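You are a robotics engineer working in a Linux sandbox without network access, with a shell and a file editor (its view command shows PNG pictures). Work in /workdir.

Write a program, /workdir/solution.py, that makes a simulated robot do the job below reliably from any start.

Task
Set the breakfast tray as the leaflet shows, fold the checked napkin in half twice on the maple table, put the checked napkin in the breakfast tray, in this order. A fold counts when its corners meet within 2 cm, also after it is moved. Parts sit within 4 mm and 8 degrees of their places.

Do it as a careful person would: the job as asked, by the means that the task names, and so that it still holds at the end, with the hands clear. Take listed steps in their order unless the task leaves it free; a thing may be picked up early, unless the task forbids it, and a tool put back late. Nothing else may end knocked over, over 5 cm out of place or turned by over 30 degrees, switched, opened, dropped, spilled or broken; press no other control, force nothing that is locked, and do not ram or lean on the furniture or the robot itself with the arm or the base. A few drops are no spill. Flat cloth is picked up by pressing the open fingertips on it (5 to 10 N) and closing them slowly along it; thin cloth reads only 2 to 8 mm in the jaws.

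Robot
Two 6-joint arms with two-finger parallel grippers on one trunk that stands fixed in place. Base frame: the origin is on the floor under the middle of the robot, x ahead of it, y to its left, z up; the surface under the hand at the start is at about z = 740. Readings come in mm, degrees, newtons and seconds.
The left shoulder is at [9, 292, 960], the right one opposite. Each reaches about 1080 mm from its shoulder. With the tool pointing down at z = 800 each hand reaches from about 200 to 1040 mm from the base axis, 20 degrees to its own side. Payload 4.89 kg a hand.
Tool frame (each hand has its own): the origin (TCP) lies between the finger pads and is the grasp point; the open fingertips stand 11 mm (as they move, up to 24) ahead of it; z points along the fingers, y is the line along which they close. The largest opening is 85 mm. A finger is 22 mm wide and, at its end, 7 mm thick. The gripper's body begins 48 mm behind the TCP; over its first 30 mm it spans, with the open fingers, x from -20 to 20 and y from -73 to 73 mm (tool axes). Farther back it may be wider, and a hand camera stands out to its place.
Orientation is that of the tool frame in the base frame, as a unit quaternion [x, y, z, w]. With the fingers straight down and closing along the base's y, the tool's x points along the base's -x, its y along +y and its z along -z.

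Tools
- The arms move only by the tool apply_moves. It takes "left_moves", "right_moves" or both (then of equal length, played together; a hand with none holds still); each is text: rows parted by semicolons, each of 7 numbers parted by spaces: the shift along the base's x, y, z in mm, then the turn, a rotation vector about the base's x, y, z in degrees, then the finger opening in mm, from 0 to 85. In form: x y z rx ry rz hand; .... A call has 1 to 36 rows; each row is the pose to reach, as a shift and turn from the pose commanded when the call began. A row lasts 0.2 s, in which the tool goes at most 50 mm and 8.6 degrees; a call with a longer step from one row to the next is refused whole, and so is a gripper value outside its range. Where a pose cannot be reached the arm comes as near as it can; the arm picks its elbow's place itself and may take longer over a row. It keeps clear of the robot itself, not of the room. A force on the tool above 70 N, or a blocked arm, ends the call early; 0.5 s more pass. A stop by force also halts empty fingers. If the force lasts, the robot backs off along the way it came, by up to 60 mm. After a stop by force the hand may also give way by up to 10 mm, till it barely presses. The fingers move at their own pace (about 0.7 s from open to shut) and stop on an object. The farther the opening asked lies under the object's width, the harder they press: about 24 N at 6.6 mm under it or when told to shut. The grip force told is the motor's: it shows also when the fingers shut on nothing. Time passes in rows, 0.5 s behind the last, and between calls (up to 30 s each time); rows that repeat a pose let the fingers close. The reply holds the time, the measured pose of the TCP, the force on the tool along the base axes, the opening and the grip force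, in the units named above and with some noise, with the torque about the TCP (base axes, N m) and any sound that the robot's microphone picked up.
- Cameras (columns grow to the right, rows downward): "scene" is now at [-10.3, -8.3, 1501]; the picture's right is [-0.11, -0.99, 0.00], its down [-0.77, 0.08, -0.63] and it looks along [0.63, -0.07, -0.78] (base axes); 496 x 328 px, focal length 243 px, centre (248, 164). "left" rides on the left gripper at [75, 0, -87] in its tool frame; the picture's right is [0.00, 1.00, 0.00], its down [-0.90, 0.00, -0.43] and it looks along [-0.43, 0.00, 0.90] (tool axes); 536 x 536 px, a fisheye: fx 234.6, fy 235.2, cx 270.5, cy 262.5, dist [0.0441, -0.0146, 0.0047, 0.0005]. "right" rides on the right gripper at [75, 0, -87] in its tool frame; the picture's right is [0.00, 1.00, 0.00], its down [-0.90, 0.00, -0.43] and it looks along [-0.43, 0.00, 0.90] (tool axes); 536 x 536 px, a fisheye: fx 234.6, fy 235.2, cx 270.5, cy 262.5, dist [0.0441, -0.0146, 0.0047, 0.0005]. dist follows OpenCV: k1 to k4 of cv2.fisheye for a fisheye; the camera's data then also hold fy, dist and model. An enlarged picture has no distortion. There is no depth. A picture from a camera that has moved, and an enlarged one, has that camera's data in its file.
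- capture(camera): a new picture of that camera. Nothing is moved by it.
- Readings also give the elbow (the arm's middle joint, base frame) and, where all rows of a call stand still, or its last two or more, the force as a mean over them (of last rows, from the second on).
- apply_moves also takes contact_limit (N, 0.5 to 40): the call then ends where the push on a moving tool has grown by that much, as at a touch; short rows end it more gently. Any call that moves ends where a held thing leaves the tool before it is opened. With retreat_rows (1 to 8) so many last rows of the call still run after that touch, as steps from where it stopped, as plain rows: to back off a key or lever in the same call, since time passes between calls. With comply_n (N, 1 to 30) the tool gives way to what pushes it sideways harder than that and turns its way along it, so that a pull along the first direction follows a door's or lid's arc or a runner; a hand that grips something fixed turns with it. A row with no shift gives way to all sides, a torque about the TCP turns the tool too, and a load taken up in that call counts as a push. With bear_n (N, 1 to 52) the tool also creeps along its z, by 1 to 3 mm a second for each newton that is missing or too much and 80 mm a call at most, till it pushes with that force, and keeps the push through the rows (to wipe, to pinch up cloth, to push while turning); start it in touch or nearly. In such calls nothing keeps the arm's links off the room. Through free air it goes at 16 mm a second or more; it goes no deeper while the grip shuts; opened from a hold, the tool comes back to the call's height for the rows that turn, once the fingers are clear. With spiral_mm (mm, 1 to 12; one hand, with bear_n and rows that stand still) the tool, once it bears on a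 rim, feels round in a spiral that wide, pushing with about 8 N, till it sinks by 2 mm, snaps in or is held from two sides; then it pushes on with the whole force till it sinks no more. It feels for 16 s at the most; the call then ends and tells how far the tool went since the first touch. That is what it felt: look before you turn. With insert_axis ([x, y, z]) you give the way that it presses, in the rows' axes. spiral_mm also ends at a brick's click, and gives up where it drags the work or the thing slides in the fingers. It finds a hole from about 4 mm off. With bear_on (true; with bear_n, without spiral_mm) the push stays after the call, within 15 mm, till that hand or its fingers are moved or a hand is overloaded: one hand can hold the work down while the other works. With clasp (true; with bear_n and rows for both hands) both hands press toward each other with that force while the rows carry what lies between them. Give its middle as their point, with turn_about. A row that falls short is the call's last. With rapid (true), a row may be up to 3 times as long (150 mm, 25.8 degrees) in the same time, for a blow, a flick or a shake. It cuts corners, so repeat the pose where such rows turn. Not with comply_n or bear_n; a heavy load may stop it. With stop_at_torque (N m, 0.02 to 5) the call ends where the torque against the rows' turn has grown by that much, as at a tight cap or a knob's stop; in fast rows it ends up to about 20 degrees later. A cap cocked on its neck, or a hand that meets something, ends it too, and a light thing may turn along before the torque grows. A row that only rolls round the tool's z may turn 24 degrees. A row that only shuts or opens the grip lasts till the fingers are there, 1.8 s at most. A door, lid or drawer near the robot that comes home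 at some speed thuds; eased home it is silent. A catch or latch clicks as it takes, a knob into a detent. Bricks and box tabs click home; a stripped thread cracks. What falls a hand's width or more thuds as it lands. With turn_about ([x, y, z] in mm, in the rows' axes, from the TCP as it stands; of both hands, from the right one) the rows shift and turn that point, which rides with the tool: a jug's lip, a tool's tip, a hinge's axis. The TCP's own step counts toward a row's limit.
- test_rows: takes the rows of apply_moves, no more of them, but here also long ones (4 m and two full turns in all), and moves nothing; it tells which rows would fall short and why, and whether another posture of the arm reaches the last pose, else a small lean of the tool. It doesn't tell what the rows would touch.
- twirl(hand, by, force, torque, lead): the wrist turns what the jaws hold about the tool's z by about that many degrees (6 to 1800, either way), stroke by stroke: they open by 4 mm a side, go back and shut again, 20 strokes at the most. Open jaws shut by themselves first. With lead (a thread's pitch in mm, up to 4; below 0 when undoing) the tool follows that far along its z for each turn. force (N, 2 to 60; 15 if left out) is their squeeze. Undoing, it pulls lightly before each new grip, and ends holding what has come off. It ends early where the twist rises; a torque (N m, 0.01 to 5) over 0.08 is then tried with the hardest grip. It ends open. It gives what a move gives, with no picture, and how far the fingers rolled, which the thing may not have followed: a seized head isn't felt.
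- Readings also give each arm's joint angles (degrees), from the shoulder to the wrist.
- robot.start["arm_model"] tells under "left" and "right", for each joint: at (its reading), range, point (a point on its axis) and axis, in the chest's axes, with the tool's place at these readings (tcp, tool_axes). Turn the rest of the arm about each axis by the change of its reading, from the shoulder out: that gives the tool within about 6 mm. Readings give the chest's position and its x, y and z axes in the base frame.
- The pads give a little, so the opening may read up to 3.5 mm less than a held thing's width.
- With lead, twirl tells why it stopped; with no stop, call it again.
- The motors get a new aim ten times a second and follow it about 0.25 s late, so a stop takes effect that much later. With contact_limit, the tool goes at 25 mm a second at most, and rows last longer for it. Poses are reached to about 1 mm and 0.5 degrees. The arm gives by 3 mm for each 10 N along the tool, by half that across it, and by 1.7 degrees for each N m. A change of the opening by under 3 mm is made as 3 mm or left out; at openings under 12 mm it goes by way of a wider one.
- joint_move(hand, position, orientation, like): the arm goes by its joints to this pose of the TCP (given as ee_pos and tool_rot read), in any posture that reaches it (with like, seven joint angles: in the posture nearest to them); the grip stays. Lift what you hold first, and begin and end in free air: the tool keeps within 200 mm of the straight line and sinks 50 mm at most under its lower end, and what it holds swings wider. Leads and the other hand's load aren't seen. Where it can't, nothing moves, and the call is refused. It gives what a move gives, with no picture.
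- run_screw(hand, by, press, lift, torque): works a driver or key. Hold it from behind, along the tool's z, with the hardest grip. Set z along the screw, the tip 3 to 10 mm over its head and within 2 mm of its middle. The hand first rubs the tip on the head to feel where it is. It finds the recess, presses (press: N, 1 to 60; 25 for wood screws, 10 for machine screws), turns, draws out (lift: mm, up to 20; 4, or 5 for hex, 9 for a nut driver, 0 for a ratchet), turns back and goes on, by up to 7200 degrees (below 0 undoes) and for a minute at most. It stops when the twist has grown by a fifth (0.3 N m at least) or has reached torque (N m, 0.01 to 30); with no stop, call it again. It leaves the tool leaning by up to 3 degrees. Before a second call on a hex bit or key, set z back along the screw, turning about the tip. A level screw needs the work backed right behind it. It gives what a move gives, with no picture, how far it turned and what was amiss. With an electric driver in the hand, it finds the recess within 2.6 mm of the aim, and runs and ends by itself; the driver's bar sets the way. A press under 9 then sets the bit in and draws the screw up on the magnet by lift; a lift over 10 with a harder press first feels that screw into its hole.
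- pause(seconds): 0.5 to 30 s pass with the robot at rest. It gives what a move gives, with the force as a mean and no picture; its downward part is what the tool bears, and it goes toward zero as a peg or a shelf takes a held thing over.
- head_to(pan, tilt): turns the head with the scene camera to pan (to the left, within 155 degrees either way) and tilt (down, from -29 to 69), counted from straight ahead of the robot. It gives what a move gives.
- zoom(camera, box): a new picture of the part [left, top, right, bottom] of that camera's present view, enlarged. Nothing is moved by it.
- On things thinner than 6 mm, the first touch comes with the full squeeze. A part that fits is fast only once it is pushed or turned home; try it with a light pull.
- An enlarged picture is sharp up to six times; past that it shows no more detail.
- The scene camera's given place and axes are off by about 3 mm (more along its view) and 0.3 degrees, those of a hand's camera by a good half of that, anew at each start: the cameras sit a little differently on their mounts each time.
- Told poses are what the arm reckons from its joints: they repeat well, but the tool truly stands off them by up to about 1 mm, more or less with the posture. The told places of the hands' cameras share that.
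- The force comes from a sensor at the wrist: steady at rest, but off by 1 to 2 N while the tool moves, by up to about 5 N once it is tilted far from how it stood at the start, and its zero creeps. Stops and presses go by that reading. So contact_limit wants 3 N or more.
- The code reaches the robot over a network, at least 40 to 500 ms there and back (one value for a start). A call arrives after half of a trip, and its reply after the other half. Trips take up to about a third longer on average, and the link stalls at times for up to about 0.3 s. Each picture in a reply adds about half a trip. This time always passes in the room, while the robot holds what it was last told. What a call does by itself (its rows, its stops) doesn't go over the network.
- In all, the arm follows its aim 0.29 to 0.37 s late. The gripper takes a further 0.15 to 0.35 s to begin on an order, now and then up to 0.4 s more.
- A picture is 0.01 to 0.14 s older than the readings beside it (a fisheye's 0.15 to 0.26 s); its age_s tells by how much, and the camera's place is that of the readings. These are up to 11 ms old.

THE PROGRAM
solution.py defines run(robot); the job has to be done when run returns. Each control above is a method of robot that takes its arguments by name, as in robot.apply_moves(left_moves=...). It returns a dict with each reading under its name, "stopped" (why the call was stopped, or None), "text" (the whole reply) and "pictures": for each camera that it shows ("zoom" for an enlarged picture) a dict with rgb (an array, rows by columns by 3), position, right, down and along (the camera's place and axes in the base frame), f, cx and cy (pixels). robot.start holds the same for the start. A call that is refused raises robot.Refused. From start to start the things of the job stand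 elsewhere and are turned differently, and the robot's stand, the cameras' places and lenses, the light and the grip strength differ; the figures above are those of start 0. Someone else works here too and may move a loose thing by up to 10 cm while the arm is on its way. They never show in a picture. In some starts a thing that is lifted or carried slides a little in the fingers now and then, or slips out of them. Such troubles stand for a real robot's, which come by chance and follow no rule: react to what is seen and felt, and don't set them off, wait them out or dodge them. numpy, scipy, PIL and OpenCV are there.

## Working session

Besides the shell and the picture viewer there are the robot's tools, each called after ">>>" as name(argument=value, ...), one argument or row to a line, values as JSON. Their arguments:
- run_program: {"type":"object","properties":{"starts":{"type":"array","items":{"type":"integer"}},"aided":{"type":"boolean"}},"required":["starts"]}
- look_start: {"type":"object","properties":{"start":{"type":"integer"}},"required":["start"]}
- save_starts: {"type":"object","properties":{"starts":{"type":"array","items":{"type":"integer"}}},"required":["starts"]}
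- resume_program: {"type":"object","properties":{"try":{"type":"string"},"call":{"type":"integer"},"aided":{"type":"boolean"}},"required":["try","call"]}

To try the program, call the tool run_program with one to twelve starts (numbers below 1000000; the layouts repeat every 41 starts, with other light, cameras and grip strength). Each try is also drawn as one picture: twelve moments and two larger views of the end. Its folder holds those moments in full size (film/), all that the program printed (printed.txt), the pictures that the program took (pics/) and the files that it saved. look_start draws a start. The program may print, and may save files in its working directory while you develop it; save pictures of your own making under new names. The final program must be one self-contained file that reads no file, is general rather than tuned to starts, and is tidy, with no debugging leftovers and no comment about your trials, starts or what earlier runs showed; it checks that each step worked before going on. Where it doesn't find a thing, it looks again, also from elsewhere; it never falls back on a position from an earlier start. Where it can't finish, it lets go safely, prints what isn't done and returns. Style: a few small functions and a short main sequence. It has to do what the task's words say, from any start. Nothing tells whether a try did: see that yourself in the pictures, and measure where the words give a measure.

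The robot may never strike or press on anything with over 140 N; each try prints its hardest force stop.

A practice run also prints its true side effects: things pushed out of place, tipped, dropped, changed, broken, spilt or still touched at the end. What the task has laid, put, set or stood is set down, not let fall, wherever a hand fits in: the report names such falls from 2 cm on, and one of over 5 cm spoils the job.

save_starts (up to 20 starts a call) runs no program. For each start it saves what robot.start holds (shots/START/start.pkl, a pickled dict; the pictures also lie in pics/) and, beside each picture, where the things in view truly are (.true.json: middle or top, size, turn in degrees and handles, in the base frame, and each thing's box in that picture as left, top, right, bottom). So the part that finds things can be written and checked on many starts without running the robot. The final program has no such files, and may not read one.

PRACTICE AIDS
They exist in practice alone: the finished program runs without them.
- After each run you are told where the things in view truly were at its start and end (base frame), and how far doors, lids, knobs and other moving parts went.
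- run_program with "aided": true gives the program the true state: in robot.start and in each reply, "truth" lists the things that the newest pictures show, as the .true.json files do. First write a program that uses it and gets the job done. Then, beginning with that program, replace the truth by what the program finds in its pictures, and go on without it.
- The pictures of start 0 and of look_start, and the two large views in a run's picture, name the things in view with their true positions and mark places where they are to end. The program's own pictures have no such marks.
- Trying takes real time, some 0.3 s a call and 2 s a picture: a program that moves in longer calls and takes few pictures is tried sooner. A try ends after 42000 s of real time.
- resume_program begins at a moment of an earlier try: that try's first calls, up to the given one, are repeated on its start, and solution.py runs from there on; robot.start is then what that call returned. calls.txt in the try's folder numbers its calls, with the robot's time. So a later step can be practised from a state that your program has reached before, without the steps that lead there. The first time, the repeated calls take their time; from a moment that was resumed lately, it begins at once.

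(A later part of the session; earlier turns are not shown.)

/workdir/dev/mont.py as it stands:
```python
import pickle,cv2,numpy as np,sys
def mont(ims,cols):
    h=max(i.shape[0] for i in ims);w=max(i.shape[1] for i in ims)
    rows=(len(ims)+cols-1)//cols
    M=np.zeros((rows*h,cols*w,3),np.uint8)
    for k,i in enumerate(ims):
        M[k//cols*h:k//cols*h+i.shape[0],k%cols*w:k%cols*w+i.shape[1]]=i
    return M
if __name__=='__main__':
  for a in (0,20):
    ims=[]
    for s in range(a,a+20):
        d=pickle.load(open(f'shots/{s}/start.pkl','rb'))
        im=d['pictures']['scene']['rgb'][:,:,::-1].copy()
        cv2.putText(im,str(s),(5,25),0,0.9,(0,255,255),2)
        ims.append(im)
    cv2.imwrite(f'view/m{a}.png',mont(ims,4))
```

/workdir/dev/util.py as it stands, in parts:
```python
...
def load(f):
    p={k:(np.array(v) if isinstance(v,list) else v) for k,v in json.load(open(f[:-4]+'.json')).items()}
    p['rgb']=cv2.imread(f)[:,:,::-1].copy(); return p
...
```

```bash
cd /workdir; cat src/c_see.py; cat src/d_act.py
```

```text
# ---------------------------------------------------------------- seeing the napkin

SIDE = 293.0    # length of the napkin's side
CHECK = 33.5    # period of its pattern
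BORDER = 4.4    # a hem runs this far outside the middle of a stripe
ACROSS = np.linspace(2, 2 + CHECK, 16, endpoint=False)


@dataclass
class Corner:
    """A square corner; the cloth lies between its side `first` and the side left of that."""
    tip: np.ndarray
    first: np.ndarray

    @property
    def second(self):
        return perp(self.first)


@dataclass
class Hem:
    """A straight piece of the napkin's own border, with the cloth on its left."""
    start: np.ndarray
    end: np.ndarray
    quality: float
    first_corner: Corner = None
    last_corner: Corner = None

    @property
    def along(self):
        return unit(self.end - self.start)

    @property
    def length(self):
        return dist(self.start, self.end)


def cloth_mask(top):
    """Where the napkin is. Its colours lie on one curve from white to yellow; wood is redder."""
    lit = top.seen & (top.light > -1.3)
    tint = np.clip(top.yellow, -0.3, 0.7)
    curve = np.array([-0.23, 0.36, -0.055])
    dots = morph(lit & (top.yellow > 0.26) & (top.red - np.polyval(curve, tint) < 0.07), cv2.MORPH_OPEN, 2 / top.scale)
    dots &= largest(away(dots) * top.scale < 24, dots)
    if dots.sum() * top.scale ** 2 < 400:
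        return None
    gap = away(dots) * top.scale
    core = morph(dots, cv2.MORPH_CLOSE, 20 / top.scale) & lit
    curve[1:] += np.polyfit(tint[core], (top.red - np.polyval(curve, tint))[core], 1)
    shade = top.light - blur(top.light * dots, 14 / top.scale) / (blur(dots, 14 / top.scale) + 1e-12)
    features = np.dstack([70 + 900 * (top.red - np.polyval(curve, tint)),
                          120 + 150 * np.minimum(top.yellow, -0.22), 120 + 25 * np.clip(shade, -3, 0.2)])
    labels = np.where((gap > 32) | ~top.seen, cv2.GC_BGD, cv2.GC_PR_BGD).astype(np.uint8)
    labels[core | (lit & (gap < 24) & (features[..., 0] < 88) & (shade > -0.3))] = cv2.GC_PR_FGD
    labels[morph(dots, cv2.MORPH_ERODE, 2 / top.scale) | morph(core, cv2.MORPH_ERODE, 10 / top.scale)] = cv2.GC_FGD
    box = ndimage.find_objects((gap < 48).astype(int))[0]
    part = np.ascontiguousarray(labels[box])
    cv2.setRNGSeed(0)
    cv2.grabCut(np.ascontiguousarray(features[box].clip(0, 255).astype(np.uint8)), part, None,
                np.zeros((1, 65)), np.zeros((1, 65)), 2, cv2.GC_INIT_WITH_MASK)
    labels[box] = part
    return ndimage.binary_fill_holes(largest(morph(labels & 1, cv2.MORPH_OPEN, 2 / top.scale)))


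def straight_runs(outline, tolerance=4.0, least=45):
    count, ring, runs, last = len(outline), np.vstack([outline, outline]), [], 0
    for first in range(count):
        last, grew = max(last, first + 2), False
        while last + 1 < first + count:
            chord = ring[first:last + 2] - ring[first]
            if np.abs(chord @ perp(chord[-1])).max() >= tolerance * np.linalg.norm(chord[-1]):
                break
            last, grew = last + 1, True
        if grew and dist(ring[last], ring[first]) >= least:
            runs.append(ring[first:last + 1])
    return runs


def hem_offset(wave):
    """How far a hem lies from the line at which the phase of the stripes was taken."""
    return wrap(np.angle(wave) * CHECK / (2 * np.pi) - BORDER, CHECK / 2)


class Cloth:
    """The napkin in a top view: its outline, hems and corners."""

    def __init__(self, top, mask):
        self.top, self.mask = top, mask.astype(np.float32)
        self.pattern = np.clip(1 - np.exp(-top.yellow - 0.24), 0, 0.62)
        self.pattern /= np.percentile(self.pattern[mask], 90)
        self.centre = top.world(np.argwhere(mask).mean(0))
        self.area = mask.sum() * top.scale ** 2
        self.outline = self.trace(mask)
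        self.hems = self.find_hems()
        self.corners = []
        for corner in filter(None, (c for hem in self.hems for c in (hem.first_corner, hem.last_corner))):
            if all(dist(corner.tip, known.tip) > 12 for known in self.corners):
                self.corners.append(corner)

    def trace(self, mask, spacing=3.0):
        contour = max(cv2.findContours(mask.astype(np.uint8), cv2.RETR_EXTERNAL, cv2.CHAIN_APPROX_NONE)[0], key=len)
        ring = self.top.world(ndimage.gaussian_filter1d(contour[:, 0, ::-1].astype(float), 2, axis=0, mode='wrap'))
        if cv2.contourArea(ring.astype(np.float32), oriented=True) < 0:
            ring = ring[::-1]
        ring = np.vstack([ring, ring[:1]])
        run = np.r_[0, np.cumsum(np.linalg.norm(np.diff(ring, axis=0), axis=1))]
        return np.stack([np.interp(np.arange(0, run[-1], spacing), run, c) for c in ring.T], 1)

    def covers(self, xy):
        return self.top.at(self.mask, xy) > 0.5

    def weave(self, origin, along, lengths, depths=ACROSS):
        """Complex amplitudes of the stripes that run along a strip and of those that cross it."""
        strip = self.top.at(self.pattern, origin + lengths[:, None, None] * along + depths[None, :, None] * perp(along))
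        strip = (strip - strip.mean()) / 0.16
        return (np.mean(strip * np.exp(2j * np.pi * depths / CHECK)[None, :]),
                np.mean(strip * np.exp(2j * np.pi * lengths / CHECK)[:, None]))

    def hem_along(self, run):
        """The hem that a straight run of the outline follows; None where it is a mere fold."""
        middle = run[2:-2].mean(0)
        along = np.linalg.svd(run[2:-2] - middle, full_matrices=False)[2][0]
        along *= np.sign(along @ (run[-1] - run[0]))
        lengths = np.arange((run[0] - middle) @ along, (run[-1] - middle) @ along, 2.0)
        waves = {turn: self.weave(middle, heading(bearing(along) + turn), lengths)[0] for turn in range(-10, 11)}
        turn = max(waves, key=lambda t: abs(waves[t]))
        wave = waves[turn]
        if abs(wave) < 0.55 or abs(hem_offset(wave)) > 4 or abs(np.radians(turn)) * np.ptp(lengths) > 9:
            return None
        along = heading(bearing(along) + turn)
        line = middle + perp(along) * hem_offset(wave) + np.arange(lengths[0] - 25, lengths[-1] + 25)[:, None] * along
        line = line[largest(self.covers(line + 7 * perp(along)) & ~self.covers(line - 9 * perp(along)))]
        return Hem(line[0], line[-1], abs(wave)) if len(line) > 40 else None

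    def corner_at(self, guess, first_side):
        """The napkin's own corner near a place, if the cloth lies flat there, left of `first_side`."""
        sides = [heading(bearing(first_side) + turn) for turn in range(-12, 13, 2)]
        x = max(sides, key=lambda side: np.abs(self.weave(guess, side, ACROSS)).sum())
        y, waves = perp(x), np.array(self.weave(guess, x, ACROSS))
        if np.abs(waves).min() < 0.55 or np.abs(hem_offset(waves)).max() > 5.5:
            return None
        corner = guess + y * hem_offset(waves[0]) + x * hem_offset(waves[1])
        out = np.arange(10, 45, 3.0)[:, None]
        inside, outside = (self.covers(corner + np.vstack([out * x + d * y, out * y + d * x])).mean() for d in (6, -6))
        return Corner(corner, x) if inside > 0.9 and outside < 0.1 else None

    def outer_corner(self, guess, first_side):
        """The square corner of the outline near a place, whether hems or folds make it."""
        ring, outward = self.outline, -unit(first_side + perp(first_side))
        near = np.linalg.norm(ring - guess, axis=1) < 70
        if not near.any():
            return None
        ring = np.roll(ring, -np.argmax(np.where(near, ring @ outward, -np.inf)), 0)
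        ahead, behind = ring[4:22], ring[-21:-3]

        def misfit(x):
            offsets = np.r_[ahead @ perp(x) - np.median(ahead @ perp(x)), behind @ x - np.median(behind @ x)]
            return np.abs(offsets).mean()

        x = min((heading(bearing(first_side) + turn) for turn in range(-25, 26)), key=misfit)
        tip = x * np.median(behind @ x) + perp(x) * np.median(ahead @ perp(x))
        return Corner(tip, x) if misfit(x) < 2.5 else None

    def find_hems(self):
        found, kept = filter(None, map(self.hem_along, straight_runs(self.outline))), []
        for hem in sorted(found, key=lambda h: -h.length * min(h.quality, 0.9)):
            middle = (hem.start + hem.end) / 2
            if not any(k.along @ hem.along > 0.9 and 0 < (middle - k.start) @ k.along < k.length for k in kept):
                hem.first_corner = self.corner_at(hem.start, hem.along)
                hem.last_corner = self.corner_at(hem.end, perp(hem.along))
                kept.append(hem)
        return kept


def see_cloth(pictures, centre, half, z=TABLE + 2, scale=1.0):
    top = Top(pictures, centre, half, z, scale)
    mask = cloth_mask(top)
    return Cloth(top, mask) if mask is not None and mask.sum() * scale ** 2 > 1500 else None


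# ---------------------------------------------------------------- handling the napkin

GAPE = 42.0             # opening at the start of a pinch
REACH = GAPE / 2 + 7    # a pinch is centred this far inside the hem, so both fingertips stand on the cloth
MARGIN = 15.0           # and this far from the corner beside it
NEAREST = 112.0         # least distance between the two hands
HIGH = 1065.0           # carrying height
PRESS = 4.0


@dataclass
class Hold:
    """Two pinches on one border, in the order that has the cloth on the left.

    Each is a place and the border's direction there. `span` is their distance when the border is
    taut, and `whole` tells that they sit at its two corners.
    """
    places: tuple
    directions: tuple
    span: float
    whole: bool

    @property
    def turn(self):
        """Heading from the border into the cloth."""
        return float(wrap(bearing(self.places[0] - self.places[1]) - 90, 360))


def corner_hold(first, last, length):
    places = (first.tip + MARGIN * first.first + REACH * first.second,
              last.tip + MARGIN * last.second + REACH * last.first)
    return Hold(places, (first.first, -last.second), length - 2 * MARGIN, True)


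def hem_hold(hem):
    first = hem.first_corner.tip + MARGIN * hem.along if hem.first_corner else hem.start + 28 * hem.along
    last = hem.last_corner.tip - MARGIN * hem.along if hem.last_corner else hem.end - 28 * hem.along
    inward = REACH * perp(hem.along)
    return Hold((first + inward, last + inward), (hem.along, hem.along), (last - first) @ hem.along, False)


def holds(cloth):
    """The ways to take the napkin with both hands."""
    found = [hem_hold(hem) for hem in cloth.hems]
    for a in cloth.corners:
        for b in cloth.corners:
            if 200 < dist(a.tip, b.tip) < SIDE + 12:
                way = unit(b.tip - a.tip)
                if way @ a.first > 0.85 and way @ b.second < -0.85:
                    found.append(corner_hold(a, b, SIDE))
    return [hold for hold in found if hold.span > NEAREST]


def look_down(rig, xy, half=230):
    """Look at a square of the table with the right hand's camera."""
    rig.travel(left=pose(PARK['left'], HIGH, 0, 0, 0), right=pose(xy + (50, 0), TABLE + 1.9 * half, 0, 0, 0, 85))
    tiles = [rig.zoom('right', xy + (a, b), half / 2 + 12) for a in (-half / 2, half / 2) for b in (-half / 2, half / 2)]
    return see_cloth(tiles, xy, half)


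def stroke(rig, hand, start, end):
    """Way points that let the push build up and then move the fingers at an even pace."""
    z = rig.position(hand)[2]
    openings = [start] * 2 + list(np.linspace(start, end, int(abs(end - start) / 5) + 1))
    return [pose(z=z + 0.1 * (k % 2 == 0), grip=g) for k, g in enumerate(openings)]


def pinch(rig, spots, gape=GAPE, clearance=8):
    """Press open fingertips on the cloth and close them; `spots` gives each hand's place and yaw."""
    rig.travel(**{hand: [pose(xy, 900, yaw, 0, 0, gape), pose(z=810)] for hand, (xy, yaw) in spots.items()})
    rig.move(**{hand: pose(xy, TOUCH + clearance, yaw) for hand, (xy, yaw) in spots.items()})
    rig.move(contact_limit=4, **{hand: pose(z=TOUCH - 12) for hand in spots})
    rig.move(bear_n=7, **{hand: stroke(rig, hand, gape, 0) for hand in spots})
    return min(rig.width(hand) for hand in spots)


def unpinch(rig, hands, gape=GAPE):
    """Undo a pinch: the fingertips press lightly and draw the ridge flat as they open."""
    rig.move(contact_limit=3, **{hand: pose(z=TOUCH - 8) for hand in hands})
    rig.move(bear_n=PRESS, **{hand: stroke(rig, hand, 0, gape) for hand in hands})
    rig.move(step=30, **{hand: pose(z=TOUCH + 60) for hand in hands})


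def abreast(middle, span, z, turn=0.0):
    """Way points for two hands that hold a border between them, cameras outward."""
    side = heading(turn + 90) * span / 2
    return {'left': pose(middle + side, z, turn - 90), 'right': pose(middle - side, z, turn + 90)}


def together(steps):
    return {hand: [step[hand] for step in steps] for hand in HANDS}


def spots_of(hold, ahead):
    """Each hand's place and yaw; `ahead` puts the cloth on the far side once the hands are abreast."""
    order = (0, 1) if ahead else (1, 0)
    turn = hold.turn if ahead else float(wrap(hold.turn + 180, 360))
    spots = {}
    for hand, k, yaw in zip(HANDS, order, (turn - 90, turn + 90)):
        spots[hand] = hold.places[k], yaw + wrap(bearing(hold.directions[k]) - yaw, 180)
    return spots, turn


def draw_on(rig, lane, span, turn):
    """Lift the pinched napkin and draw half of it onto the table, over the front edge."""
    left, right = (rig.position(hand)[:2] for hand in HANDS)
    middle, first = (left + right) / 2, dist(left, right)
    steps = [abreast(middle, first, 920, turn)]
    steps += [abreast(middle + k * (lane + (-15, 0) - middle), first + k * (span - first),
                      920 + k * (HIGH - 920), turn * (1 - k)) for k in (0.25, 0.5, 0.75, 1)]
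    rig.move(**together(steps))
    rig.move(step=28, **together([abreast(lane + (x, 0), span, TOUCH + z)
                                  for x, z in ((-15, 195), (140, 195), (205, 110))]))


def trailing_corners(rig, lane, span):
    """The two corners that lie on the table while the opposite border is held, the left one first."""
    corners = []
    for hand, side, first_side in (('left', 1, heading(-90)), ('right', -1, heading(0))):
        guess = lane + (40, side * (span / 2 + MARGIN))
        cloth = see_cloth([rig.zoom(hand, guess, 95)], guess, 95)
        corners.append(cloth and cloth.outer_corner(guess, first_side))
    return corners


def fold_back(rig, corners, span):
    """Bring the held corners back and down onto the lying ones."""
    middle, turn = np.mean(corners, 0), bearing(corners[0] - corners[1]) - 90
    rig.move(step=20, **together([abreast(middle + x * heading(turn), span, TOUCH + z, turn)
                                  for x, z in ((120, 95), (60, 55), (REACH, 25), (REACH, 10))]))
```

```bash
cd /workdir; cat dev/mk.sh dev/hooks.py dev/dbg.py dev/e5.py dev/e4.py; cat dev/util.py
```

```text
#!/bin/sh
# usage: mk.sh extra files...
cd /workdir; cat src/[a-e]_*.py dev/dbg.py dev/hooks.py "$@" > solution.py; python -m py_compile solution.py


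import pickle, time
LOG = []; T0 = time.time(); TRUTH = {}
class Spy:
    def __init__(s, robot): s._r = robot; s.start = robot.start; s.Refused = robot.Refused; s.calls = 0; s.keep(robot.start); s.npics = 0
    def resumed(s):
        s.start = dict(s._r.start); s.start['pictures'] = {c: s.capture(camera=c)['pictures'][c] for c in ('left', 'right', 'scene')}; return s
    def keep(s, r):
        for t in r.get('truth') or []: TRUTH[t['name'] + ('_top' if 'top' in t else '')] = t
    def __getattr__(s, name):
        def call(**kw):
            r = getattr(s._r, name)(**kw); s.calls += 1; s.keep(r); s.npics += name in ('zoom', 'capture'); return r
        return call
def note(rig, tag, **kw):
    N = TRUTH.get('checked napkin')
    LOG.append(dict(tag=tag, call=rig.robot.calls, npics=rig.robot.npics, t=rig.reply['time_s'], N=N, pose={h: rig.pose(h) for h in HANDS}, w={h: rig.width(h) for h in HANDS}, **kw))
    pickle.dump(LOG, open('log.pkl', 'wb')); return N
def tips(rig, hand, tag):
    rig.zoom(hand, rig.position(hand)[:2], 45, rig.position(hand)[2] - 20); note(rig, tag)
_see = see_cloth; VIEWS = []
def see_cloth(pictures, centre, half, **kw):
    c = _see(pictures, centre, half, **kw)
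    name = f'v{len(VIEWS):02d}.png'; VIEWS.append(name)
    cv2.imwrite(name, draw(c, TRUTH.get('checked napkin'), name=name[:3], top=c.top if c else Top(pictures, centre, half, **kw))[:, :, ::-1])
    return c
def gaps(N):
    C = np.array(N['own_corners']); return [round(dist(C[i], C[j])) for i, j in ((0, 1), (1, 2), (2, 3), (3, 0), (0, 2), (1, 3))]
_pinch = pinch
def pinch(rig, spots, *a, **k):
    w = _pinch(rig, spots, *a, **k)
    for h in spots: tips(rig, h, 'pinch')
    print('  pinch', [rig.width(h) for h in spots], [round(dist(rig.position(h)[:2], spots[h][0])) for h in spots], end='')
    return w
def the_lane():
    tb = TRUTH['maple table_top']['top']; return np.array([tb[0] - 390, tb[1]])
def stage(rig, tag):
    N = note(rig, tag); print('\n' + tag, 'call', rig.robot.calls, 't', rig.reply['time_s'], 'real', round(time.time() - T0), 'open', N['lies_open'], gaps(N), end=''); return N


def draw(c, N=None, pts=(), name='', top=None):
    top = top or c.top
    im = top.rgb.astype(np.uint8).copy()
    px = lambda q: tuple(int(round(v)) for v in ((np.asarray(q[:2]) - top.origin) / top.scale)[::-1])
    if c is not None:
        cv2.drawContours(im, cv2.findContours(c.mask.astype(np.uint8), 0, 1)[0], -1, (0, 0, 255), 1)
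        for h in c.hems:
            cv2.line(im, px(h.start), px(h.end), (0, 200, 0), 2)
            for q in (h.first_corner, h.last_corner):
                if q is not None: cv2.circle(im, px(q.tip), 7, (255, 0, 255), 2)
    for q in (N['own_corners'] if N else []): cv2.circle(im, px(q), 3, (255, 0, 0), -1)
    for q in pts: cv2.drawMarker(im, px(q), (0, 0, 0), 0, 14, 2)
    im = im[::-1, ::-1].copy(); cv2.putText(im, name, (3, 18), 0, 0.6, (0, 0, 255), 2); return im
def swing(rig, lane, hold):
    spots, turn = spots_of(hold, True)
    if pinch(rig, spots) < 1: return False
    draw_on(rig, lane, hold.span, turn)
    corners = trailing_corners(rig, lane, hold.span); N = note(rig, 'half')
    rig.zoom('scene', lane + (120, 0), 200); note(rig, 'scene')
    print(' w', [rig.width(h) for h in HANDS], 'trailing', [c and (c.tip - lane).round().tolist() for c in corners], (np.array(N['own_corners']) - [*lane, 740]).round().tolist(), end='')
    if None in corners: return False
    fold_back(rig, [c.tip for c in corners], hold.span)
    for h in HANDS: tips(rig, h, 'down')
    rig.move(contact_limit=3, **{h: pose(z=TOUCH - 8) for h in HANDS})
    rig.move(bear_n=PRESS, **{h: stroke(rig, h, 0, GAPE) for h in HANDS})
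    for h in HANDS: tips(rig, h, 'opened')
    rig.move(step=30, **{h: pose(z=TOUCH + 60) for h in HANDS})
    return True
def run(robot):
    rig = Rig(Spy(robot).resumed()); lane = the_lane()
    cloth = look_down(rig, lane + (125, 0)); stage(rig, 'look')
    hold = max([h for h in holds(cloth) if h.whole and abs(h.turn) < 100], key=lambda h: -abs(h.turn))
    if not swing(rig, lane, hold): return
    cloth = look_down(rig, lane + (110, 0), 190); N = stage(rig, 'fold1'); print((np.array(N['own_corners']) - [*lane, 740]).round().tolist())
    c = cloth.centre
    C = [cloth.outer_corner(c + d, heading(a)) for d, a in (((-72, -146), 0), ((72, -146), 90), ((72, 146), 180), ((-72, 146), 270))]
    print([q and (q.tip - lane).round().tolist() for q in C])
    if None in C: return
    options = [corner_hold(C[0], C[1], dist(C[0].tip, C[1].tip)), corner_hold(C[2], C[3], dist(C[2].tip, C[3].tip))]
    for hold in options:
        spots, turn = spots_of(hold, True); rows = {}
        for h, (xy, yaw) in spots.items():
            rows[h + '_moves'] = '; '.join(' '.join(f'{v:.1f}' for v in (*(p[:3] - rig.position(h)), *(attitude(p) * rig.rotation(h).inv()).as_rotvec(degrees=True), 40))
                for p in (pose(xy + (0, 150 if h == 'left' else -150), 950, yaw / 2, 0, 0), pose(xy, 900, yaw, 0, 0), pose(xy, 765, yaw, 0, 0)))
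        r = rig.robot.test_rows(**rows); print(round(turn), round(hold.span), {k: v for k, v in r.items() if k not in ('truth', 'pictures')})
    hold = options[int(lane[1] < 0)]
    if swing(rig, lane, hold):
        look_down(rig, lane + (110, 0), 150); N = stage(rig, 'fold2'); print((np.array(N['own_corners']) - [*lane, 740]).round().tolist())
_pinch = pinch
def pinch(rig, spots, *a, **k):
    ok = _pinch(rig, spots, *a, **k); tips(rig, 'right', 'pinch')
    print('  pinch', [rig.width(h) for h in spots], [round(dist(rig.position(h)[:2], spots[h][0])) for h in spots], end='')
    return ok
def run(robot):
    global GAPE, INSET, PRESS
    rig = Rig(Spy(robot)); seed = int(abs(rig.position('left')[0] * 10)); v1, v2 = seed % 3, (seed // 3) % 4
    GAPE, INSET, PRESS = [(40, 7, 4), (30, 6, 4), (40, 7, 2)][v1]
    tb = TRUTH['maple table_top']['top']; lane = np.array([tb[0] - 390, tb[1]])
    xy, half, avoid = np.array(TRUTH['checked napkin']['centre'][:2]), 150, []
    print('variant', v1, v2)
    for it in range(7):
        cloth = look_down(rig, xy, half); N = note(rig, 'look')
        print('\n', it, 'call', rig.robot.calls, 't', rig.reply['time_s'], 'open', N['lies_open'], end='')
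        if cloth is None: return
        hem = best_hem(cloth) if half > 200 else None
        if hem is None:
            tip, inward = best_tip(cloth, avoid)
            left_at = trail_out(rig, lane, tip, inward)
            if left_at is None: avoid.append(tip); continue
            avoid = [left_at]; xy, half = np.array([lane[0] + 125, left_at[1] + 150 * np.sign(lane[1] - left_at[1])]), 230
            continue
        span = draw_on(rig, lane, hem); print(' span', span and round(span), end='')
        if span is None: continue
        xy, avoid = lane + (125, 0), []
        if is_whole(hem) and hem.along[1] < 0:
            corners = trailing_corners(rig, lane); N = note(rig, 'half', corners=corners)
            rig.zoom('scene', lane + (100, 0), 220)
            C = np.array(N['own_corners']); low = sorted(C[np.argsort(C[:, 2])[:2], :2], key=lambda c: -c[1])
            print(' trailing', (np.array(low) - lane).round().tolist(), [None if c is None else (c - l).round().tolist() for c, l in zip(corners, low)], end='')
            if abs(dist(*low) - SIDE) < 12:
                fold_back(rig, [l if c is None else c for c, l in zip(corners, low)], span); tips(rig, 'right', 'down')
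                rig.move(contact_limit=3, **{h: pose(z=TOUCH - 8) for h in HANDS})
                rig.move(bear_n=PRESS, **{h: stroke(rig, h, 5, GAPE) for h in HANDS}); tips(rig, 'right', 'opened')
                rig.move(step=30, **{h: pose(z=TOUCH + 60) for h in HANDS})
                break
        leave_flat(rig, lane, span)
    else: return
    look_down(rig, lane + (100, 0), 190); N = note(rig, 'fold1'); print('\nfold1 call', rig.robot.calls, gaps(N), end='')
    C = np.array(sorted(N['own_corners'], key=lambda c: c[1]))[:, :2]; R, L = C[:2].mean(0), C[2:].mean(0)
    y = unit(L - R); x = -perp(y); yaw = bearing(x)
    swing, depth, gape, inset = [(1, 62, 40, 7), (0, 62, 30, -1), (1, 35, 40, 7), (0, 35, 40, 7)][v2]
    spot = R + x * depth + y * (gape / 2 + inset)
    if not pinch(rig, {'right': (spot, yaw)}, gape): return
    at = lambda s, z: pose(R + x * depth + y * s, TOUCH + z)
    if swing:
        rig.move(step=25, right=[at(90, 120), at(200, 215), at(260, 235), at(330, 200), at(400, 100)])
        rig.zoom('scene', L + (60, 30), 220, 800); N = note(rig, 'half2')
        C = np.array(N['own_corners']); low = C[np.argsort(C[:, 2])[:2], :2]; print(' low', dist(*low).__round__(), end='')
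        R = low.mean(0)
        rig.move(step=20, right=[at(105, 85), at(55, 50), at(27, 22), at(27, 10)]); tips(rig, 'right', 'down')
        unpinch(rig, ['right'], gape); xy = R + (60, 60)
    else:
        end = dist(L, R) - gape - inset + 4
        rig.move(step=20, right=[at(55, 45), at(100, 80), at(150, 80), at(end - 10, 45), at(end, 20), at(end, 10)]); tips(rig, 'right', 'down')
        rig.move(right=[pose(grip=30), pose(z=TOUCH + 10.02), pose(z=TOUCH + 10)]); tips(rig, 'right', 'opened')
        rig.move(step=15, right=at(end + 45, 35)); xy = L + (60, -60)
    look_down(rig, xy, 150); N = note(rig, 'fold2'); print('\nfold2 call', rig.robot.calls, gaps(N), 't', rig.reply['time_s'], round(time.time() - T0))
import json,glob,cv2,numpy as np,pickle,re,sys,os
sys.path.insert(0,os.path.dirname(__file__))
from mont import mont
def load(f):
    p={k:(np.array(v) if isinstance(v,list) else v) for k,v in json.load(open(f[:-4]+'.json')).items()}
    p['rgb']=cv2.imread(f)[:,:,::-1].copy(); return p
def runs(no): return sorted(glob.glob(f'runs/{no}_*'),key=lambda d:int(re.findall(r'\d+',d)[-1]))
def pics(d): return [f for f in sorted(glob.glob(d+'/pics/*.png')) if '/000_' not in f]
def label(im,t): cv2.putText(im,str(t),(3,14),0,0.5,(255,255,0),1); return im
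def save(ims,cols,name='a'): cv2.imwrite(f'view/{name}.png',mont(ims,cols)[:,:,::-1])
```

```bash
cd /workdir; cat dev/fake.py dev/t_holes.py dev/views.py dev/tips.py dev/show.py dev/multi.py dev/kin.py; cat shots/0/pics/000_scene.true.json | head -c 6000
```

```text
"""kinematic stand-in to catch typos: python dev/fake.py START"""
import sys,pickle,json,os,numpy as np,importlib.util,tempfile
from scipy.spatial.transform import Rotation as Rot
sys.path.insert(0,'/workdir/dev'); from kin import Arm
class Fake:
    class Refused(Exception): pass
    def __init__(s,n):
        s.start=pickle.load(open(f'/workdir/shots/{n}/start.pkl','rb')); s.r=dict(s.start); s.r['stopped']=None
        s.start['truth']=json.load(open(f'/workdir/shots/{n}/pics/000_scene.true.json'))['things']
        s.arm={h:Arm(s.start['arm_model'][h],np.array([0,0,960.])) for h in ('left','right')}; s.q={h:s.arm[h].q0.copy() for h in s.arm}
        s.mount={h:(np.array(s.r[h+'_ee_pos']),Rot.from_quat(s.r[h+'_tool_rot'])) for h in s.arm}; s.scene=None
    def apply_moves(s,**k):
        r=dict(s.r)
        for h in s.arm:
            if h+'_moves' not in k: continue
            T=np.array([[float(v) for v in row.split()] for row in k[h+'_moves'].split(';')]); assert len(T)<=36
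            p0,R0=np.array(r[h+'_ee_pos']),Rot.from_quat(r[h+'_tool_rot']); p,R=p0,R0; m=3 if k.get('rapid') else 1
            for t in T:
                p1,R1=p0+t[:3],Rot.from_rotvec(t[3:6],degrees=True)*R0
                assert np.linalg.norm(p1-p)<=50*m and np.degrees((R1*R.inv()).magnitude())<=8.6*m and 0<=t[6]<=85,(t,k); p,R=p1,R1
                q,ok=s.arm[h].ik(p,R.as_matrix(),s.q[h])
                if ok: s.q[h]=q
                if not ok or (q<s.arm[h].lim[:,0]).any() or (q>s.arm[h].lim[:,1]).any(): print('UNREACHABLE',h,p.round(),ok,np.degrees(q).round())
            if 'contact_limit' in k: p[2]=max(p[2],765)
            r[h+'_ee_pos'],r[h+'_tool_rot'],r[h+'_gripper_width']=list(p),list(R.as_quat()),max(t[6],3.8)
        r['time_s']=round(r['time_s']+len(T)*.2+.7,1); s.r=r; return r
    def pause(s,seconds): return s.r
    def head_to(s,**k): return s.r
    def test_rows(s,**k): return dict(text='')
    def pic(s,camera):
        p=dict(s.start['pictures'][camera])
        if s.scene and camera!='scene': p=s.scene(s,camera)
        elif camera!='scene': p=dict(s.start['pictures']['scene'])
        return p
    def capture(s,camera): return dict(s.r,pictures={camera:s.start['pictures'][camera]})
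    def zoom(s,camera,box):
        assert box[0]<box[2] and box[1]<box[3],box
        return dict(s.r,pictures={'zoom':s.pic(camera)})
def square(centre,yaw,size=(293,293),edge=332):
    """a drawn top view of a flat napkin"""
    n=1600; a=(np.arange(n)-n/2); X=700-a[:,None]+0*a; Y=-100-a[None,:]+0*a[:,None]; c,s_=np.cos(np.radians(yaw)),np.sin(np.radians(yaw))
    u=(X-centre[0])*c+(Y-centre[1])*s_+size[0]/2; v=-(X-centre[0])*s_+(Y-centre[1])*c+size[1]/2
    k=((np.cos((u-4.4)*2*np.pi/33.5)>0)*1+(np.cos((v-4.4)*2*np.pi/33.5)>0))/2
    col=np.array([185,170,150.])*(1-k[...,None])+np.array([175,125,45.])*k[...,None]
    im=np.where(((u>0)&(u<size[0])&(v>0)&(v<size[1]))[...,None],col,np.array([180,142,100.]))+np.random.randn(n,n,3)*2
    return dict(rgb=im.clip(0,255).astype(np.uint8),position=np.array([700,-100,100742.]),right=np.array([0,-1.,0]),down=np.array([-1.,0,0]),along=np.array([0,0,-1.]),f=1e5,cx=n/2,cy=n/2)
if __name__=='__main__':
    spec=importlib.util.spec_from_file_location('sol','/workdir/solution.py'); m=importlib.util.module_from_spec(spec); spec.loader.exec_module(m)
    os.chdir(tempfile.mkdtemp()); f=Fake(int(sys.argv[1])); tb=[t for t in f.start['truth'] if t['name']=='maple table'][0]['top']
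    N=[t for t in f.start['truth'] if 'napkin' in t['name']][0]; e=tb[0]-390; flat=square((e+186,tb[1]),0); heap=square(N['centre'],30,(120,120))
    f.scene=lambda s,c: heap if s.r['right_ee_pos'][0]>680 else flat
    N['own_corners']=[[e+25,tb[1]+130,741],[e+25,tb[1]-130,741],[e+30,tb[1]-130,745],[e+30,tb[1]+130,745]]
    m.run(f)
import sys; sys.path.insert(0,'dev')
from util import *
from scipy.optimize import minimize
exec(open('src/a_base.py').read())
P=[load(f'runs/004_start0/pics/{n}_zoom.png') for n in ('003','006')]
G=[np.log(blur(p['rgb'][...,0],0.8)+5) for p in P]
c=np.array([704,-436.]); X,Y=heading(-14),heading(76)
a=np.linspace(0,2*np.pi,72,endpoint=False); ring=np.c_[np.cos(a),np.sin(a),0*a]
def score(q):
    s=0
    for p,g in zip(P,G):
        v=[ndimage.map_coordinates(g,(project(p,q[:3]+ring*(q[3]+d))-.5).T[::-1],order=1) for d in (1,-1)]; s+=np.mean(v[0]-v[1])
    return -s
for u,r in ((-85,21),(-20,21),(40,16),(85,16)):
    best=min((np.r_[c+X*(u+du)+Y*v,z,r] for du in range(-12,13,2) for v in range(112,130,2) for z in (752,756,760)),key=score)
    q=minimize(score,best,method='Nelder-Mead',options=dict(initial_simplex=best+np.r_[np.zeros((1,4)),np.eye(4)])).x; print(((q[:2]-c)@X).round(1),((q[:2]-c)@Y).round(1),q[2:].round(1),score(q).round(2))
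t=Top(P[:1],c+Y*100,150,758,0.4); ims=[t.rgb.astype(np.uint8)[::-1,::-1]]
L=[]
for s in range(40):
    st=pickle.load(open(f'shots/{s}/start.pkl','rb')); p=st['pictures']['scene']; T=json.load(open(f'shots/{s}/pics/000_scene.true.json'))['things']
    tb=[t for t in T if t['name']=='maple table'][0]['top']; uv=project(p,np.array([tb[0]+230,tb[1]-30,840.])).astype(int)
    L.append(label(cv2.resize(p['rgb'][max(0,uv[1]-40):uv[1]+40,uv[0]-65:uv[0]+65],(234,144),interpolation=cv2.INTER_CUBIC),s))
save(L,8)
import sys; sys.path.insert(0,'dev')
from util import *
# usage: views.py RUNNO size cols [starts...]  : the v*.png of each start in rows
no,S,cols=sys.argv[1],int(sys.argv[2]),int(sys.argv[3]); only=sys.argv[4:]; ims=[]
for d in runs(no):
    s=d.split('start')[1]
    if only and s not in only: continue
    row=[label(cv2.resize(cv2.imread(f)[:,:,::-1],(S,S),interpolation=cv2.INTER_AREA),'     '+s) for f in sorted(glob.glob(d+'/v*.png'))]
    ims+=row+[np.zeros((S,S,3),np.uint8)]*(-len(row)%cols)
save(ims,cols)
import sys; sys.path.insert(0,'dev')
from util import *
# usage: tips.py RUNNO size cols tags(comma) [starts...]
no,S,cols,tags=sys.argv[1],int(sys.argv[2]),int(sys.argv[3]),sys.argv[4].split(','); only=sys.argv[5:]; ims=[]
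for d in runs(no):
    s=d.split('start')[1]
    if only and s not in only: continue
    row=[]; LL=pickle.load(open(d+'/log.pkl','rb'))
    for l in pickle.load(open(d+'/log.pkl','rb')):
        n=l['npics']+len(pics(d))-max(x['npics'] for x in LL)
        if l['tag'] in tags:
            im=cv2.imread(pics(d)[n-1])[:,:,::-1].astype(float); im=(255*(im/255)**0.7).astype(np.uint8)
            row.append(label(cv2.resize(im,(S,S),interpolation=cv2.INTER_AREA),f"{s} {l['call']} {l['tag']} {l['w']['right']}"))
    ims+=row+[np.zeros((S,S,3),np.uint8)]*(-len(row)%cols)
save(ims,cols)
import cv2,glob,sys,os
sys.path.insert(0,os.path.dirname(__file__))
from mont import mont
d=sys.argv[1]; cols=int(sys.argv[2]); sc=float(sys.argv[3]); ids=sys.argv[4:]
fs=sorted(glob.glob(d+'/pics/*.png'))
if ids and ids[0].isdigit(): fs=[f for i in ids for f in fs if int(os.path.basename(f).split('_')[0])==int(i)]
elif ids: fs=[f for f in fs if any(i in os.path.basename(f) for i in ids)]
ims=[]
for f in fs:
    im=cv2.resize(cv2.imread(f),None,fx=sc,fy=sc,interpolation=cv2.INTER_AREA if sc<1 else cv2.INTER_CUBIC)
    cv2.putText(im,os.path.basename(f)[:-4],(3,14),0,0.5,(0,255,255),1); ims.append(im)
cv2.imwrite('view/a.png',mont(ims,cols))
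import cv2,glob,sys,os,re
sys.path.insert(0,os.path.dirname(__file__))
from mont import mont
# usage: multi.py RUNNO size idx idx ... ; rows = starts, columns = picture index (after start pictures)
run=sys.argv[1]; S=int(sys.argv[2]); idx=[int(i) for i in sys.argv[3:]]
ims=[]
for d in sorted(glob.glob(f'runs/{run}_*'),key=lambda d:int(re.findall(r'\d+',d)[-1])):
    fs=[f for f in sorted(glob.glob(d+'/pics/*.png')) if '/000_' not in f]
    for i in idx:
        try: im=cv2.imread(fs[i])
        except IndexError: ims.append(ims[-1]*0); continue
        k=S/max(im.shape[:2]); im=cv2.resize(im,None,fx=k,fy=k,interpolation=cv2.INTER_AREA)
        cv2.putText(im,d.split('start')[-1]+':'+os.path.basename(fs[i])[:-4],(3,14),0,0.5,(0,255,255),1); ims.append(im)
cols=len(idx)*max(1,(1900//S)//len(idx))
cv2.imwrite('view/a.png',mont(ims,cols))
import numpy as np
from scipy.spatial.transform import Rotation as Rot
class Arm:
    def __init__(s,m,chest):
        k=[0,1,3,4,5,6]
        s.q0=np.radians(np.array(m['at'])[k]); s.lim=np.radians(np.array(m['range'])[k])
        s.pt=np.array(m['point'])[k]+chest; s.ax=np.array(m['axis'])[k]; s.ax/=np.linalg.norm(s.ax,axis=1)[:,None]
        s.tcp=np.array(m['tcp'])+chest; s.R0=Rot.from_matrix(np.array(m['tool_axes']).T).as_matrix()
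    def fk(s,q):
        R=np.eye(3);t=np.zeros(3);P=[];A=[]
        for i in range(6):
            P.append(R@s.pt[i]+t);A.append(R@s.ax[i])
            Q=Rot.from_rotvec(s.ax[i]*(q[i]-s.q0[i])).as_matrix()
            t=t+R@(s.pt[i]-Q@s.pt[i]);R=R@Q
        return R@s.tcp+t,R@s.R0,np.array(P),np.array(A)
    def ik(s,p,R,q):
        q=q.copy()
        for it in range(60):
            p1,R1,P,A=s.fk(q)
            e=np.r_[p-p1,300*Rot.from_matrix(R@R1.T).as_rotvec()]
            if np.linalg.norm(e)<0.3: return q,True
            J=np.r_[np.cross(A,p1-P).T,300*A.T]
            d=np.linalg.solve(J.T@J+100*np.eye(6),J.T@e)
            q+=d*min(1,0.4/np.abs(d).max())
        return q,False
def tool(yaw,tilt=0):
    return Rot.from_euler('ZY',[yaw,180-tilt],degrees=True).as_matrix()
{"time_s": 0.0, "things": [{"name": "breakfast tray", "centre": [704.0, -436.0, 751.0], "size": [250.0, 330.0, 22.0], "yaw": -14.0, "tilt": 0, "foot_top_z": [740.0, 762.0], "box": [287, 115, 371, 165]}, {"name": "egg cup", "centre": [717.0, 141.0, 766.0], "size": [49.0, 49.0, 44.0], "yaw": -87.0, "tilt": 0, "foot_top_z": [744.0, 788.0], "box": [184, 136, 197, 151]}, {"name": "boiled egg", "centre": [826.0, 148.0, 772.0], "size": [42.0, 40.0, 56.0], "yaw": -87.0, "tilt": 3, "foot_top_z": [743.0, 801.0], "box": [185, 120, 195, 131]}, {"name": "egg cup", "centre": [720.0, 61.0, 766.0], "size": [49.0, 49.0, 44.0], "yaw": -87.0, "tilt": 0, "foot_top_z": [744.0, 788.0], "box": [204, 134, 216, 149]}, {"name": "boiled egg", "centre": [830.0, 68.0, 772.0], "size": [42.0, 40.0, 56.0], "yaw": -87.0, "tilt": 3, "foot_top_z": [743.0, 801.0], "box": [204, 118, 213, 129]}, {"name": "small salt shaker", "centre": [635.0, 58.0, 772.0], "size": [30.0, 30.0, 57.0], "yaw": -87.0, "tilt": 0, "foot_top_z": [744.0, 801.0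], "box": [207, 149, 216, 163]}, {"name": "small pepper shaker", "centre": [632.0, 137.0, 772.0], "size": [30.0, 30.0, 57.0], "yaw": -87.0, "tilt": 0, "foot_top_z": [744.0, 801.0], "box": [186, 151, 196, 166]}, {"name": "checked napkin", "centre": [800.0, -199.0, 763.0], "corners": [[756.0, -267.0, 741.0], [856.0, -261.0, 741.0], [850.0, -143.0, 749.0], [730.0, -129.0, 750.0]], "top_z": 806.0, "own_corners": [[850.0, -143.0, 749.0], [838.0, -255.0, 741.0], [856.0, -261.0, 741.0], [728.0, -199.0, 741.0]], "lies_open": 0.2, "box": [252, 113, 285, 140]}, {"name": "maple table", "top": [722.0, -90.0, 740.0], "size": [1280.0, 780.0], "yaw": -90.0}, {"name": "breakfast tray", "top": [694.0, -474.0, 745.0], "size": [236.0, 238.0], "yaw": -14.0}, {"name": "grey side tray", "centre": [737.0, 142.0, 749.0], "size": [280.0, 330.0, 18.0], "yaw": -87.0, "tilt": 0, "foot_top_z": [740.0, 758.0], "box": [155, 115, 228, 179]}]}
```

View /workdir/start0/pics/000_scene.png

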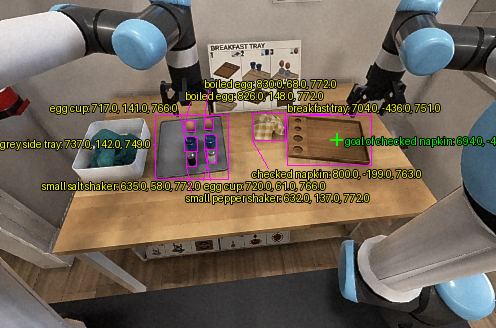

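```bash
cd /workdir; ls runs/003_start0/pics runs/004_start0/pics | grep png | tr '\n' ' '; cat dev/e1.py; python dev/show.py runs/003_start0 4 0.7 zoom; python - <<'E'
import json
for s in (1,4,9,17):
    T=json.load(open(f'/workdir/shots/{s}/pics/000_scene.true.json'))['things']
    print(s,[(t['name'],t.get('centre',t.get('top')),t.get('yaw')) for t in T])
E
```

```text
000_left.png 000_right.png 000_scene.png 001_zoom.png 002_zoom.png 003_zoom.png 000_left.png 000_right.png 000_scene.png 002_right.png 003_zoom.png 005_right.png 006_zoom.png 009_right.png 010_zoom.png 011_zoom.png 012_zoom.png 014_right.png 015_zoom.png 021_right.png 023_scene.png 024_zoom.png 026_left.png 027_zoom.png def run(robot):
    g=Rig(robot)
    N=g.thing('checked napkin'); tr=g.thing('breakfast tray'); cup=g.thing('egg cup',1); egg=g.thing('boiled egg',1)
    a=np.radians(tr['yaw']); H=V(*tr['centre'])+V(-np.sin(a),np.cos(a),0)*120
    g.go(right=(H+V(-20,0,160),tool(0,0)),left=(V(500,300,1000),))
    g.shot('right'); z=g.zoom('right',H,140); print({k:(v if k!='rgb' else v.shape) for k,v in z.items()})
    g.go(right=(H+V(-100,0,160),tool(0,0)))
    g.shot('right'); g.zoom('right',H,140)
    c=V(*cup['centre'])
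    g.go(right=(c+V(-100,0,140),tool(0,0)))
    g.shot('right'); g.zoom('right',c,140); g.zoom('right',c,50);g.zoom('right',V(*egg['centre']),50)
    c=V(*N['centre'])
    g.go(right=(c+V(-60,0,140),tool(0,0)))
    g.shot('right'); g.zoom('right',c,120)
    g.go(right=(c+V(0,0,60),tool(0,0),40)); g.say('above','right')
    g.go(right=(V(c[0],c[1],745),),contact_limit=4); g.say('touch','right'); print(g.r['text'])
    g.go(right=(None,None,0),hold=5); g.say('shut','right')
    g.shot('right')
    g.go(right=[(g.pos('right')+V(0,0,200),),(V(600,-150,1150),)],hold=4); g.say('up','right')
    g.shot('scene'); print(g.thing('checked napkin')); g.zoom('scene',V(600,-150,1030),200)
    g.go(left=(V(560,100,1000),tool(-90,70)),hold=3); g.say('look')
    g.shot('left'); g.zoom('left',V(600,-150,1030),200); print(g.thing('checked napkin'))
1 [('breakfast tray', [684.0, -299.0, 751.0], -56.0), ('egg cup', [718.0, 228.0, 766.0], -88.0), ('boiled egg', [828.0, 234.0, 772.0], -88.0), ('egg cup', [722.0, 148.0, 766.0], -88.0), ('boiled egg', [832.0, 154.0, 772.0], -88.0), ('small salt shaker', [637.0, 144.0, 772.0], -88.0), ('small pepper shaker', [633.0, 224.0, 772.0], -88.0), ('checked napkin', [735.0, -46.0, 763.0], None), ('maple table', [722.0, 10.0, 740.0], -90.0), ('breakfast tray', [652.0, -321.0, 745.0], -56.0), ('grey side tray', [738.0, 228.0, 749.0], -88.0), ('teal t-shirt', [706.0, 549.0, 777.0], None), ('small white wash tub', [707.0, 535.0, 782.0], -90.0)]
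4 [('breakfast tray', [866.0, -555.0, 751.0], 88.0), ('egg cup', [718.0, 153.0, 766.0], -91.0), ('boiled egg', [828.0, 153.0, 772.0], -91.0), ('egg cup', [717.0, 73.0, 766.0], -91.0), ('boiled egg', [827.0, 73.0, 772.0], -91.0), ('small salt shaker', [632.0, 74.0, 772.0], -91.0), ('small pepper shaker', [633.0, 154.0, 772.0], -91.0), ('checked napkin', [811.0, -218.0, 762.0], None), ('maple table', [722.0, -90.0, 740.0], -90.0), ('breakfast tray', [905.0, -556.0, 745.0], 88.0), ('teal t-shirt', [706.0, 449.0, 777.0], None), ('small white wash tub', [707.0, 435.0, 782.0], -90.0)]
9 [('breakfast tray', [733.0, -459.0, 751.0], -94.0), ('egg cup', [718.0, 161.0, 766.0], -90.0), ('boiled egg', [828.0, 163.0, 772.0], -90.0), ('egg cup', [719.0, 81.0, 766.0], -90.0), ('boiled egg', [829.0, 83.0, 772.0], -90.0), ('small salt shaker', [634.0, 81.0, 772.0], -90.0), ('small pepper shaker', [633.0, 161.0, 772.0], -90.0), ('checked napkin', [753.0, -158.0, 761.0], None), ('maple table', [722.0, -90.0, 740.0], -90.0), ('breakfast tray', [694.0, -456.0, 745.0], -94.0), ('grey side tray', [738.0, 161.0, 749.0], -90.0), ('small white wash tub', [707.0, 435.0, 782.0], -90.0), ('teal t-shirt', [705.0, 450.0, 777.0], None)]
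17 [('breakfast tray', [723.0, -439.0, 751.0], 28.0), ('egg cup', [722.0, 137.0, 766.0], -86.0), ('boiled egg', [832.0, 146.0, 772.0], -86.0), ('egg cup', [727.0, 57.0, 766.0], -86.0), ('boiled egg', [837.0, 66.0, 772.0], -86.0), ('small salt shaker', [643.0, 52.0, 772.0], -86.0), ('small pepper shaker', [637.0, 132.0, 772.0], -86.0), ('checked napkin', [799.0, -161.0, 762.0], None), ('maple table', [722.0, -90.0, 740.0], -90.0), ('breakfast tray', [741.0, -474.0, 745.0], 28.0), ('grey side tray', [742.0, 138.0, 749.0], -86.0)]
```

View /workdir/view/a.png

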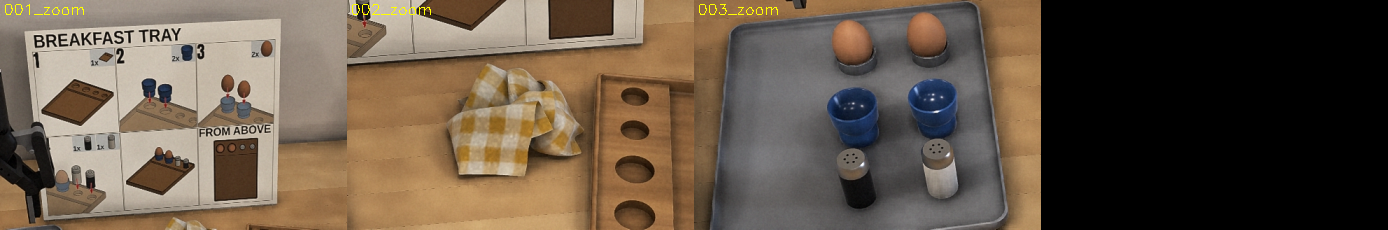

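```bash
cd /workdir; python dev/show.py runs/004_start0 4 0.85 2 3 5 6 9 10 11 12; cat runs/004_start0/pics/011_zoom.json; cat runs/004_start0/pics/009_right.json; python -c "
import cv2
for n in ('003_zoom','010_zoom','011_zoom'): print(cv2.imread(f'runs/004_start0/pics/{n}.png').shape)"
```

```text
{"position": [544.6, 61.6, 994.3], "right": [0.0015, 1.0, 0.0019], "down": [0.9028, -0.0021, 0.4302], "along": [0.4302, 0.001, -0.9028], "f": 1452.9, "cx": 271.3, "cy": -56.5, "age_s": 0.233}{"position": [544.8, 61.2, 994.3], "right": [0.001, 1.0, 0.0012], "down": [0.9028, -0.0014, 0.4301], "along": [0.4301, 0.0006, -0.9028], "f": 234.6, "cx": 270.5, "cy": 262.5, "fy": 235.2, "dist": [0.0441, -0.0146, 0.0047, 0.0005], "model": "fisheye", "age_s": 0.205}(536, 536, 3)
(536, 536, 3)
(536, 536, 3)
```

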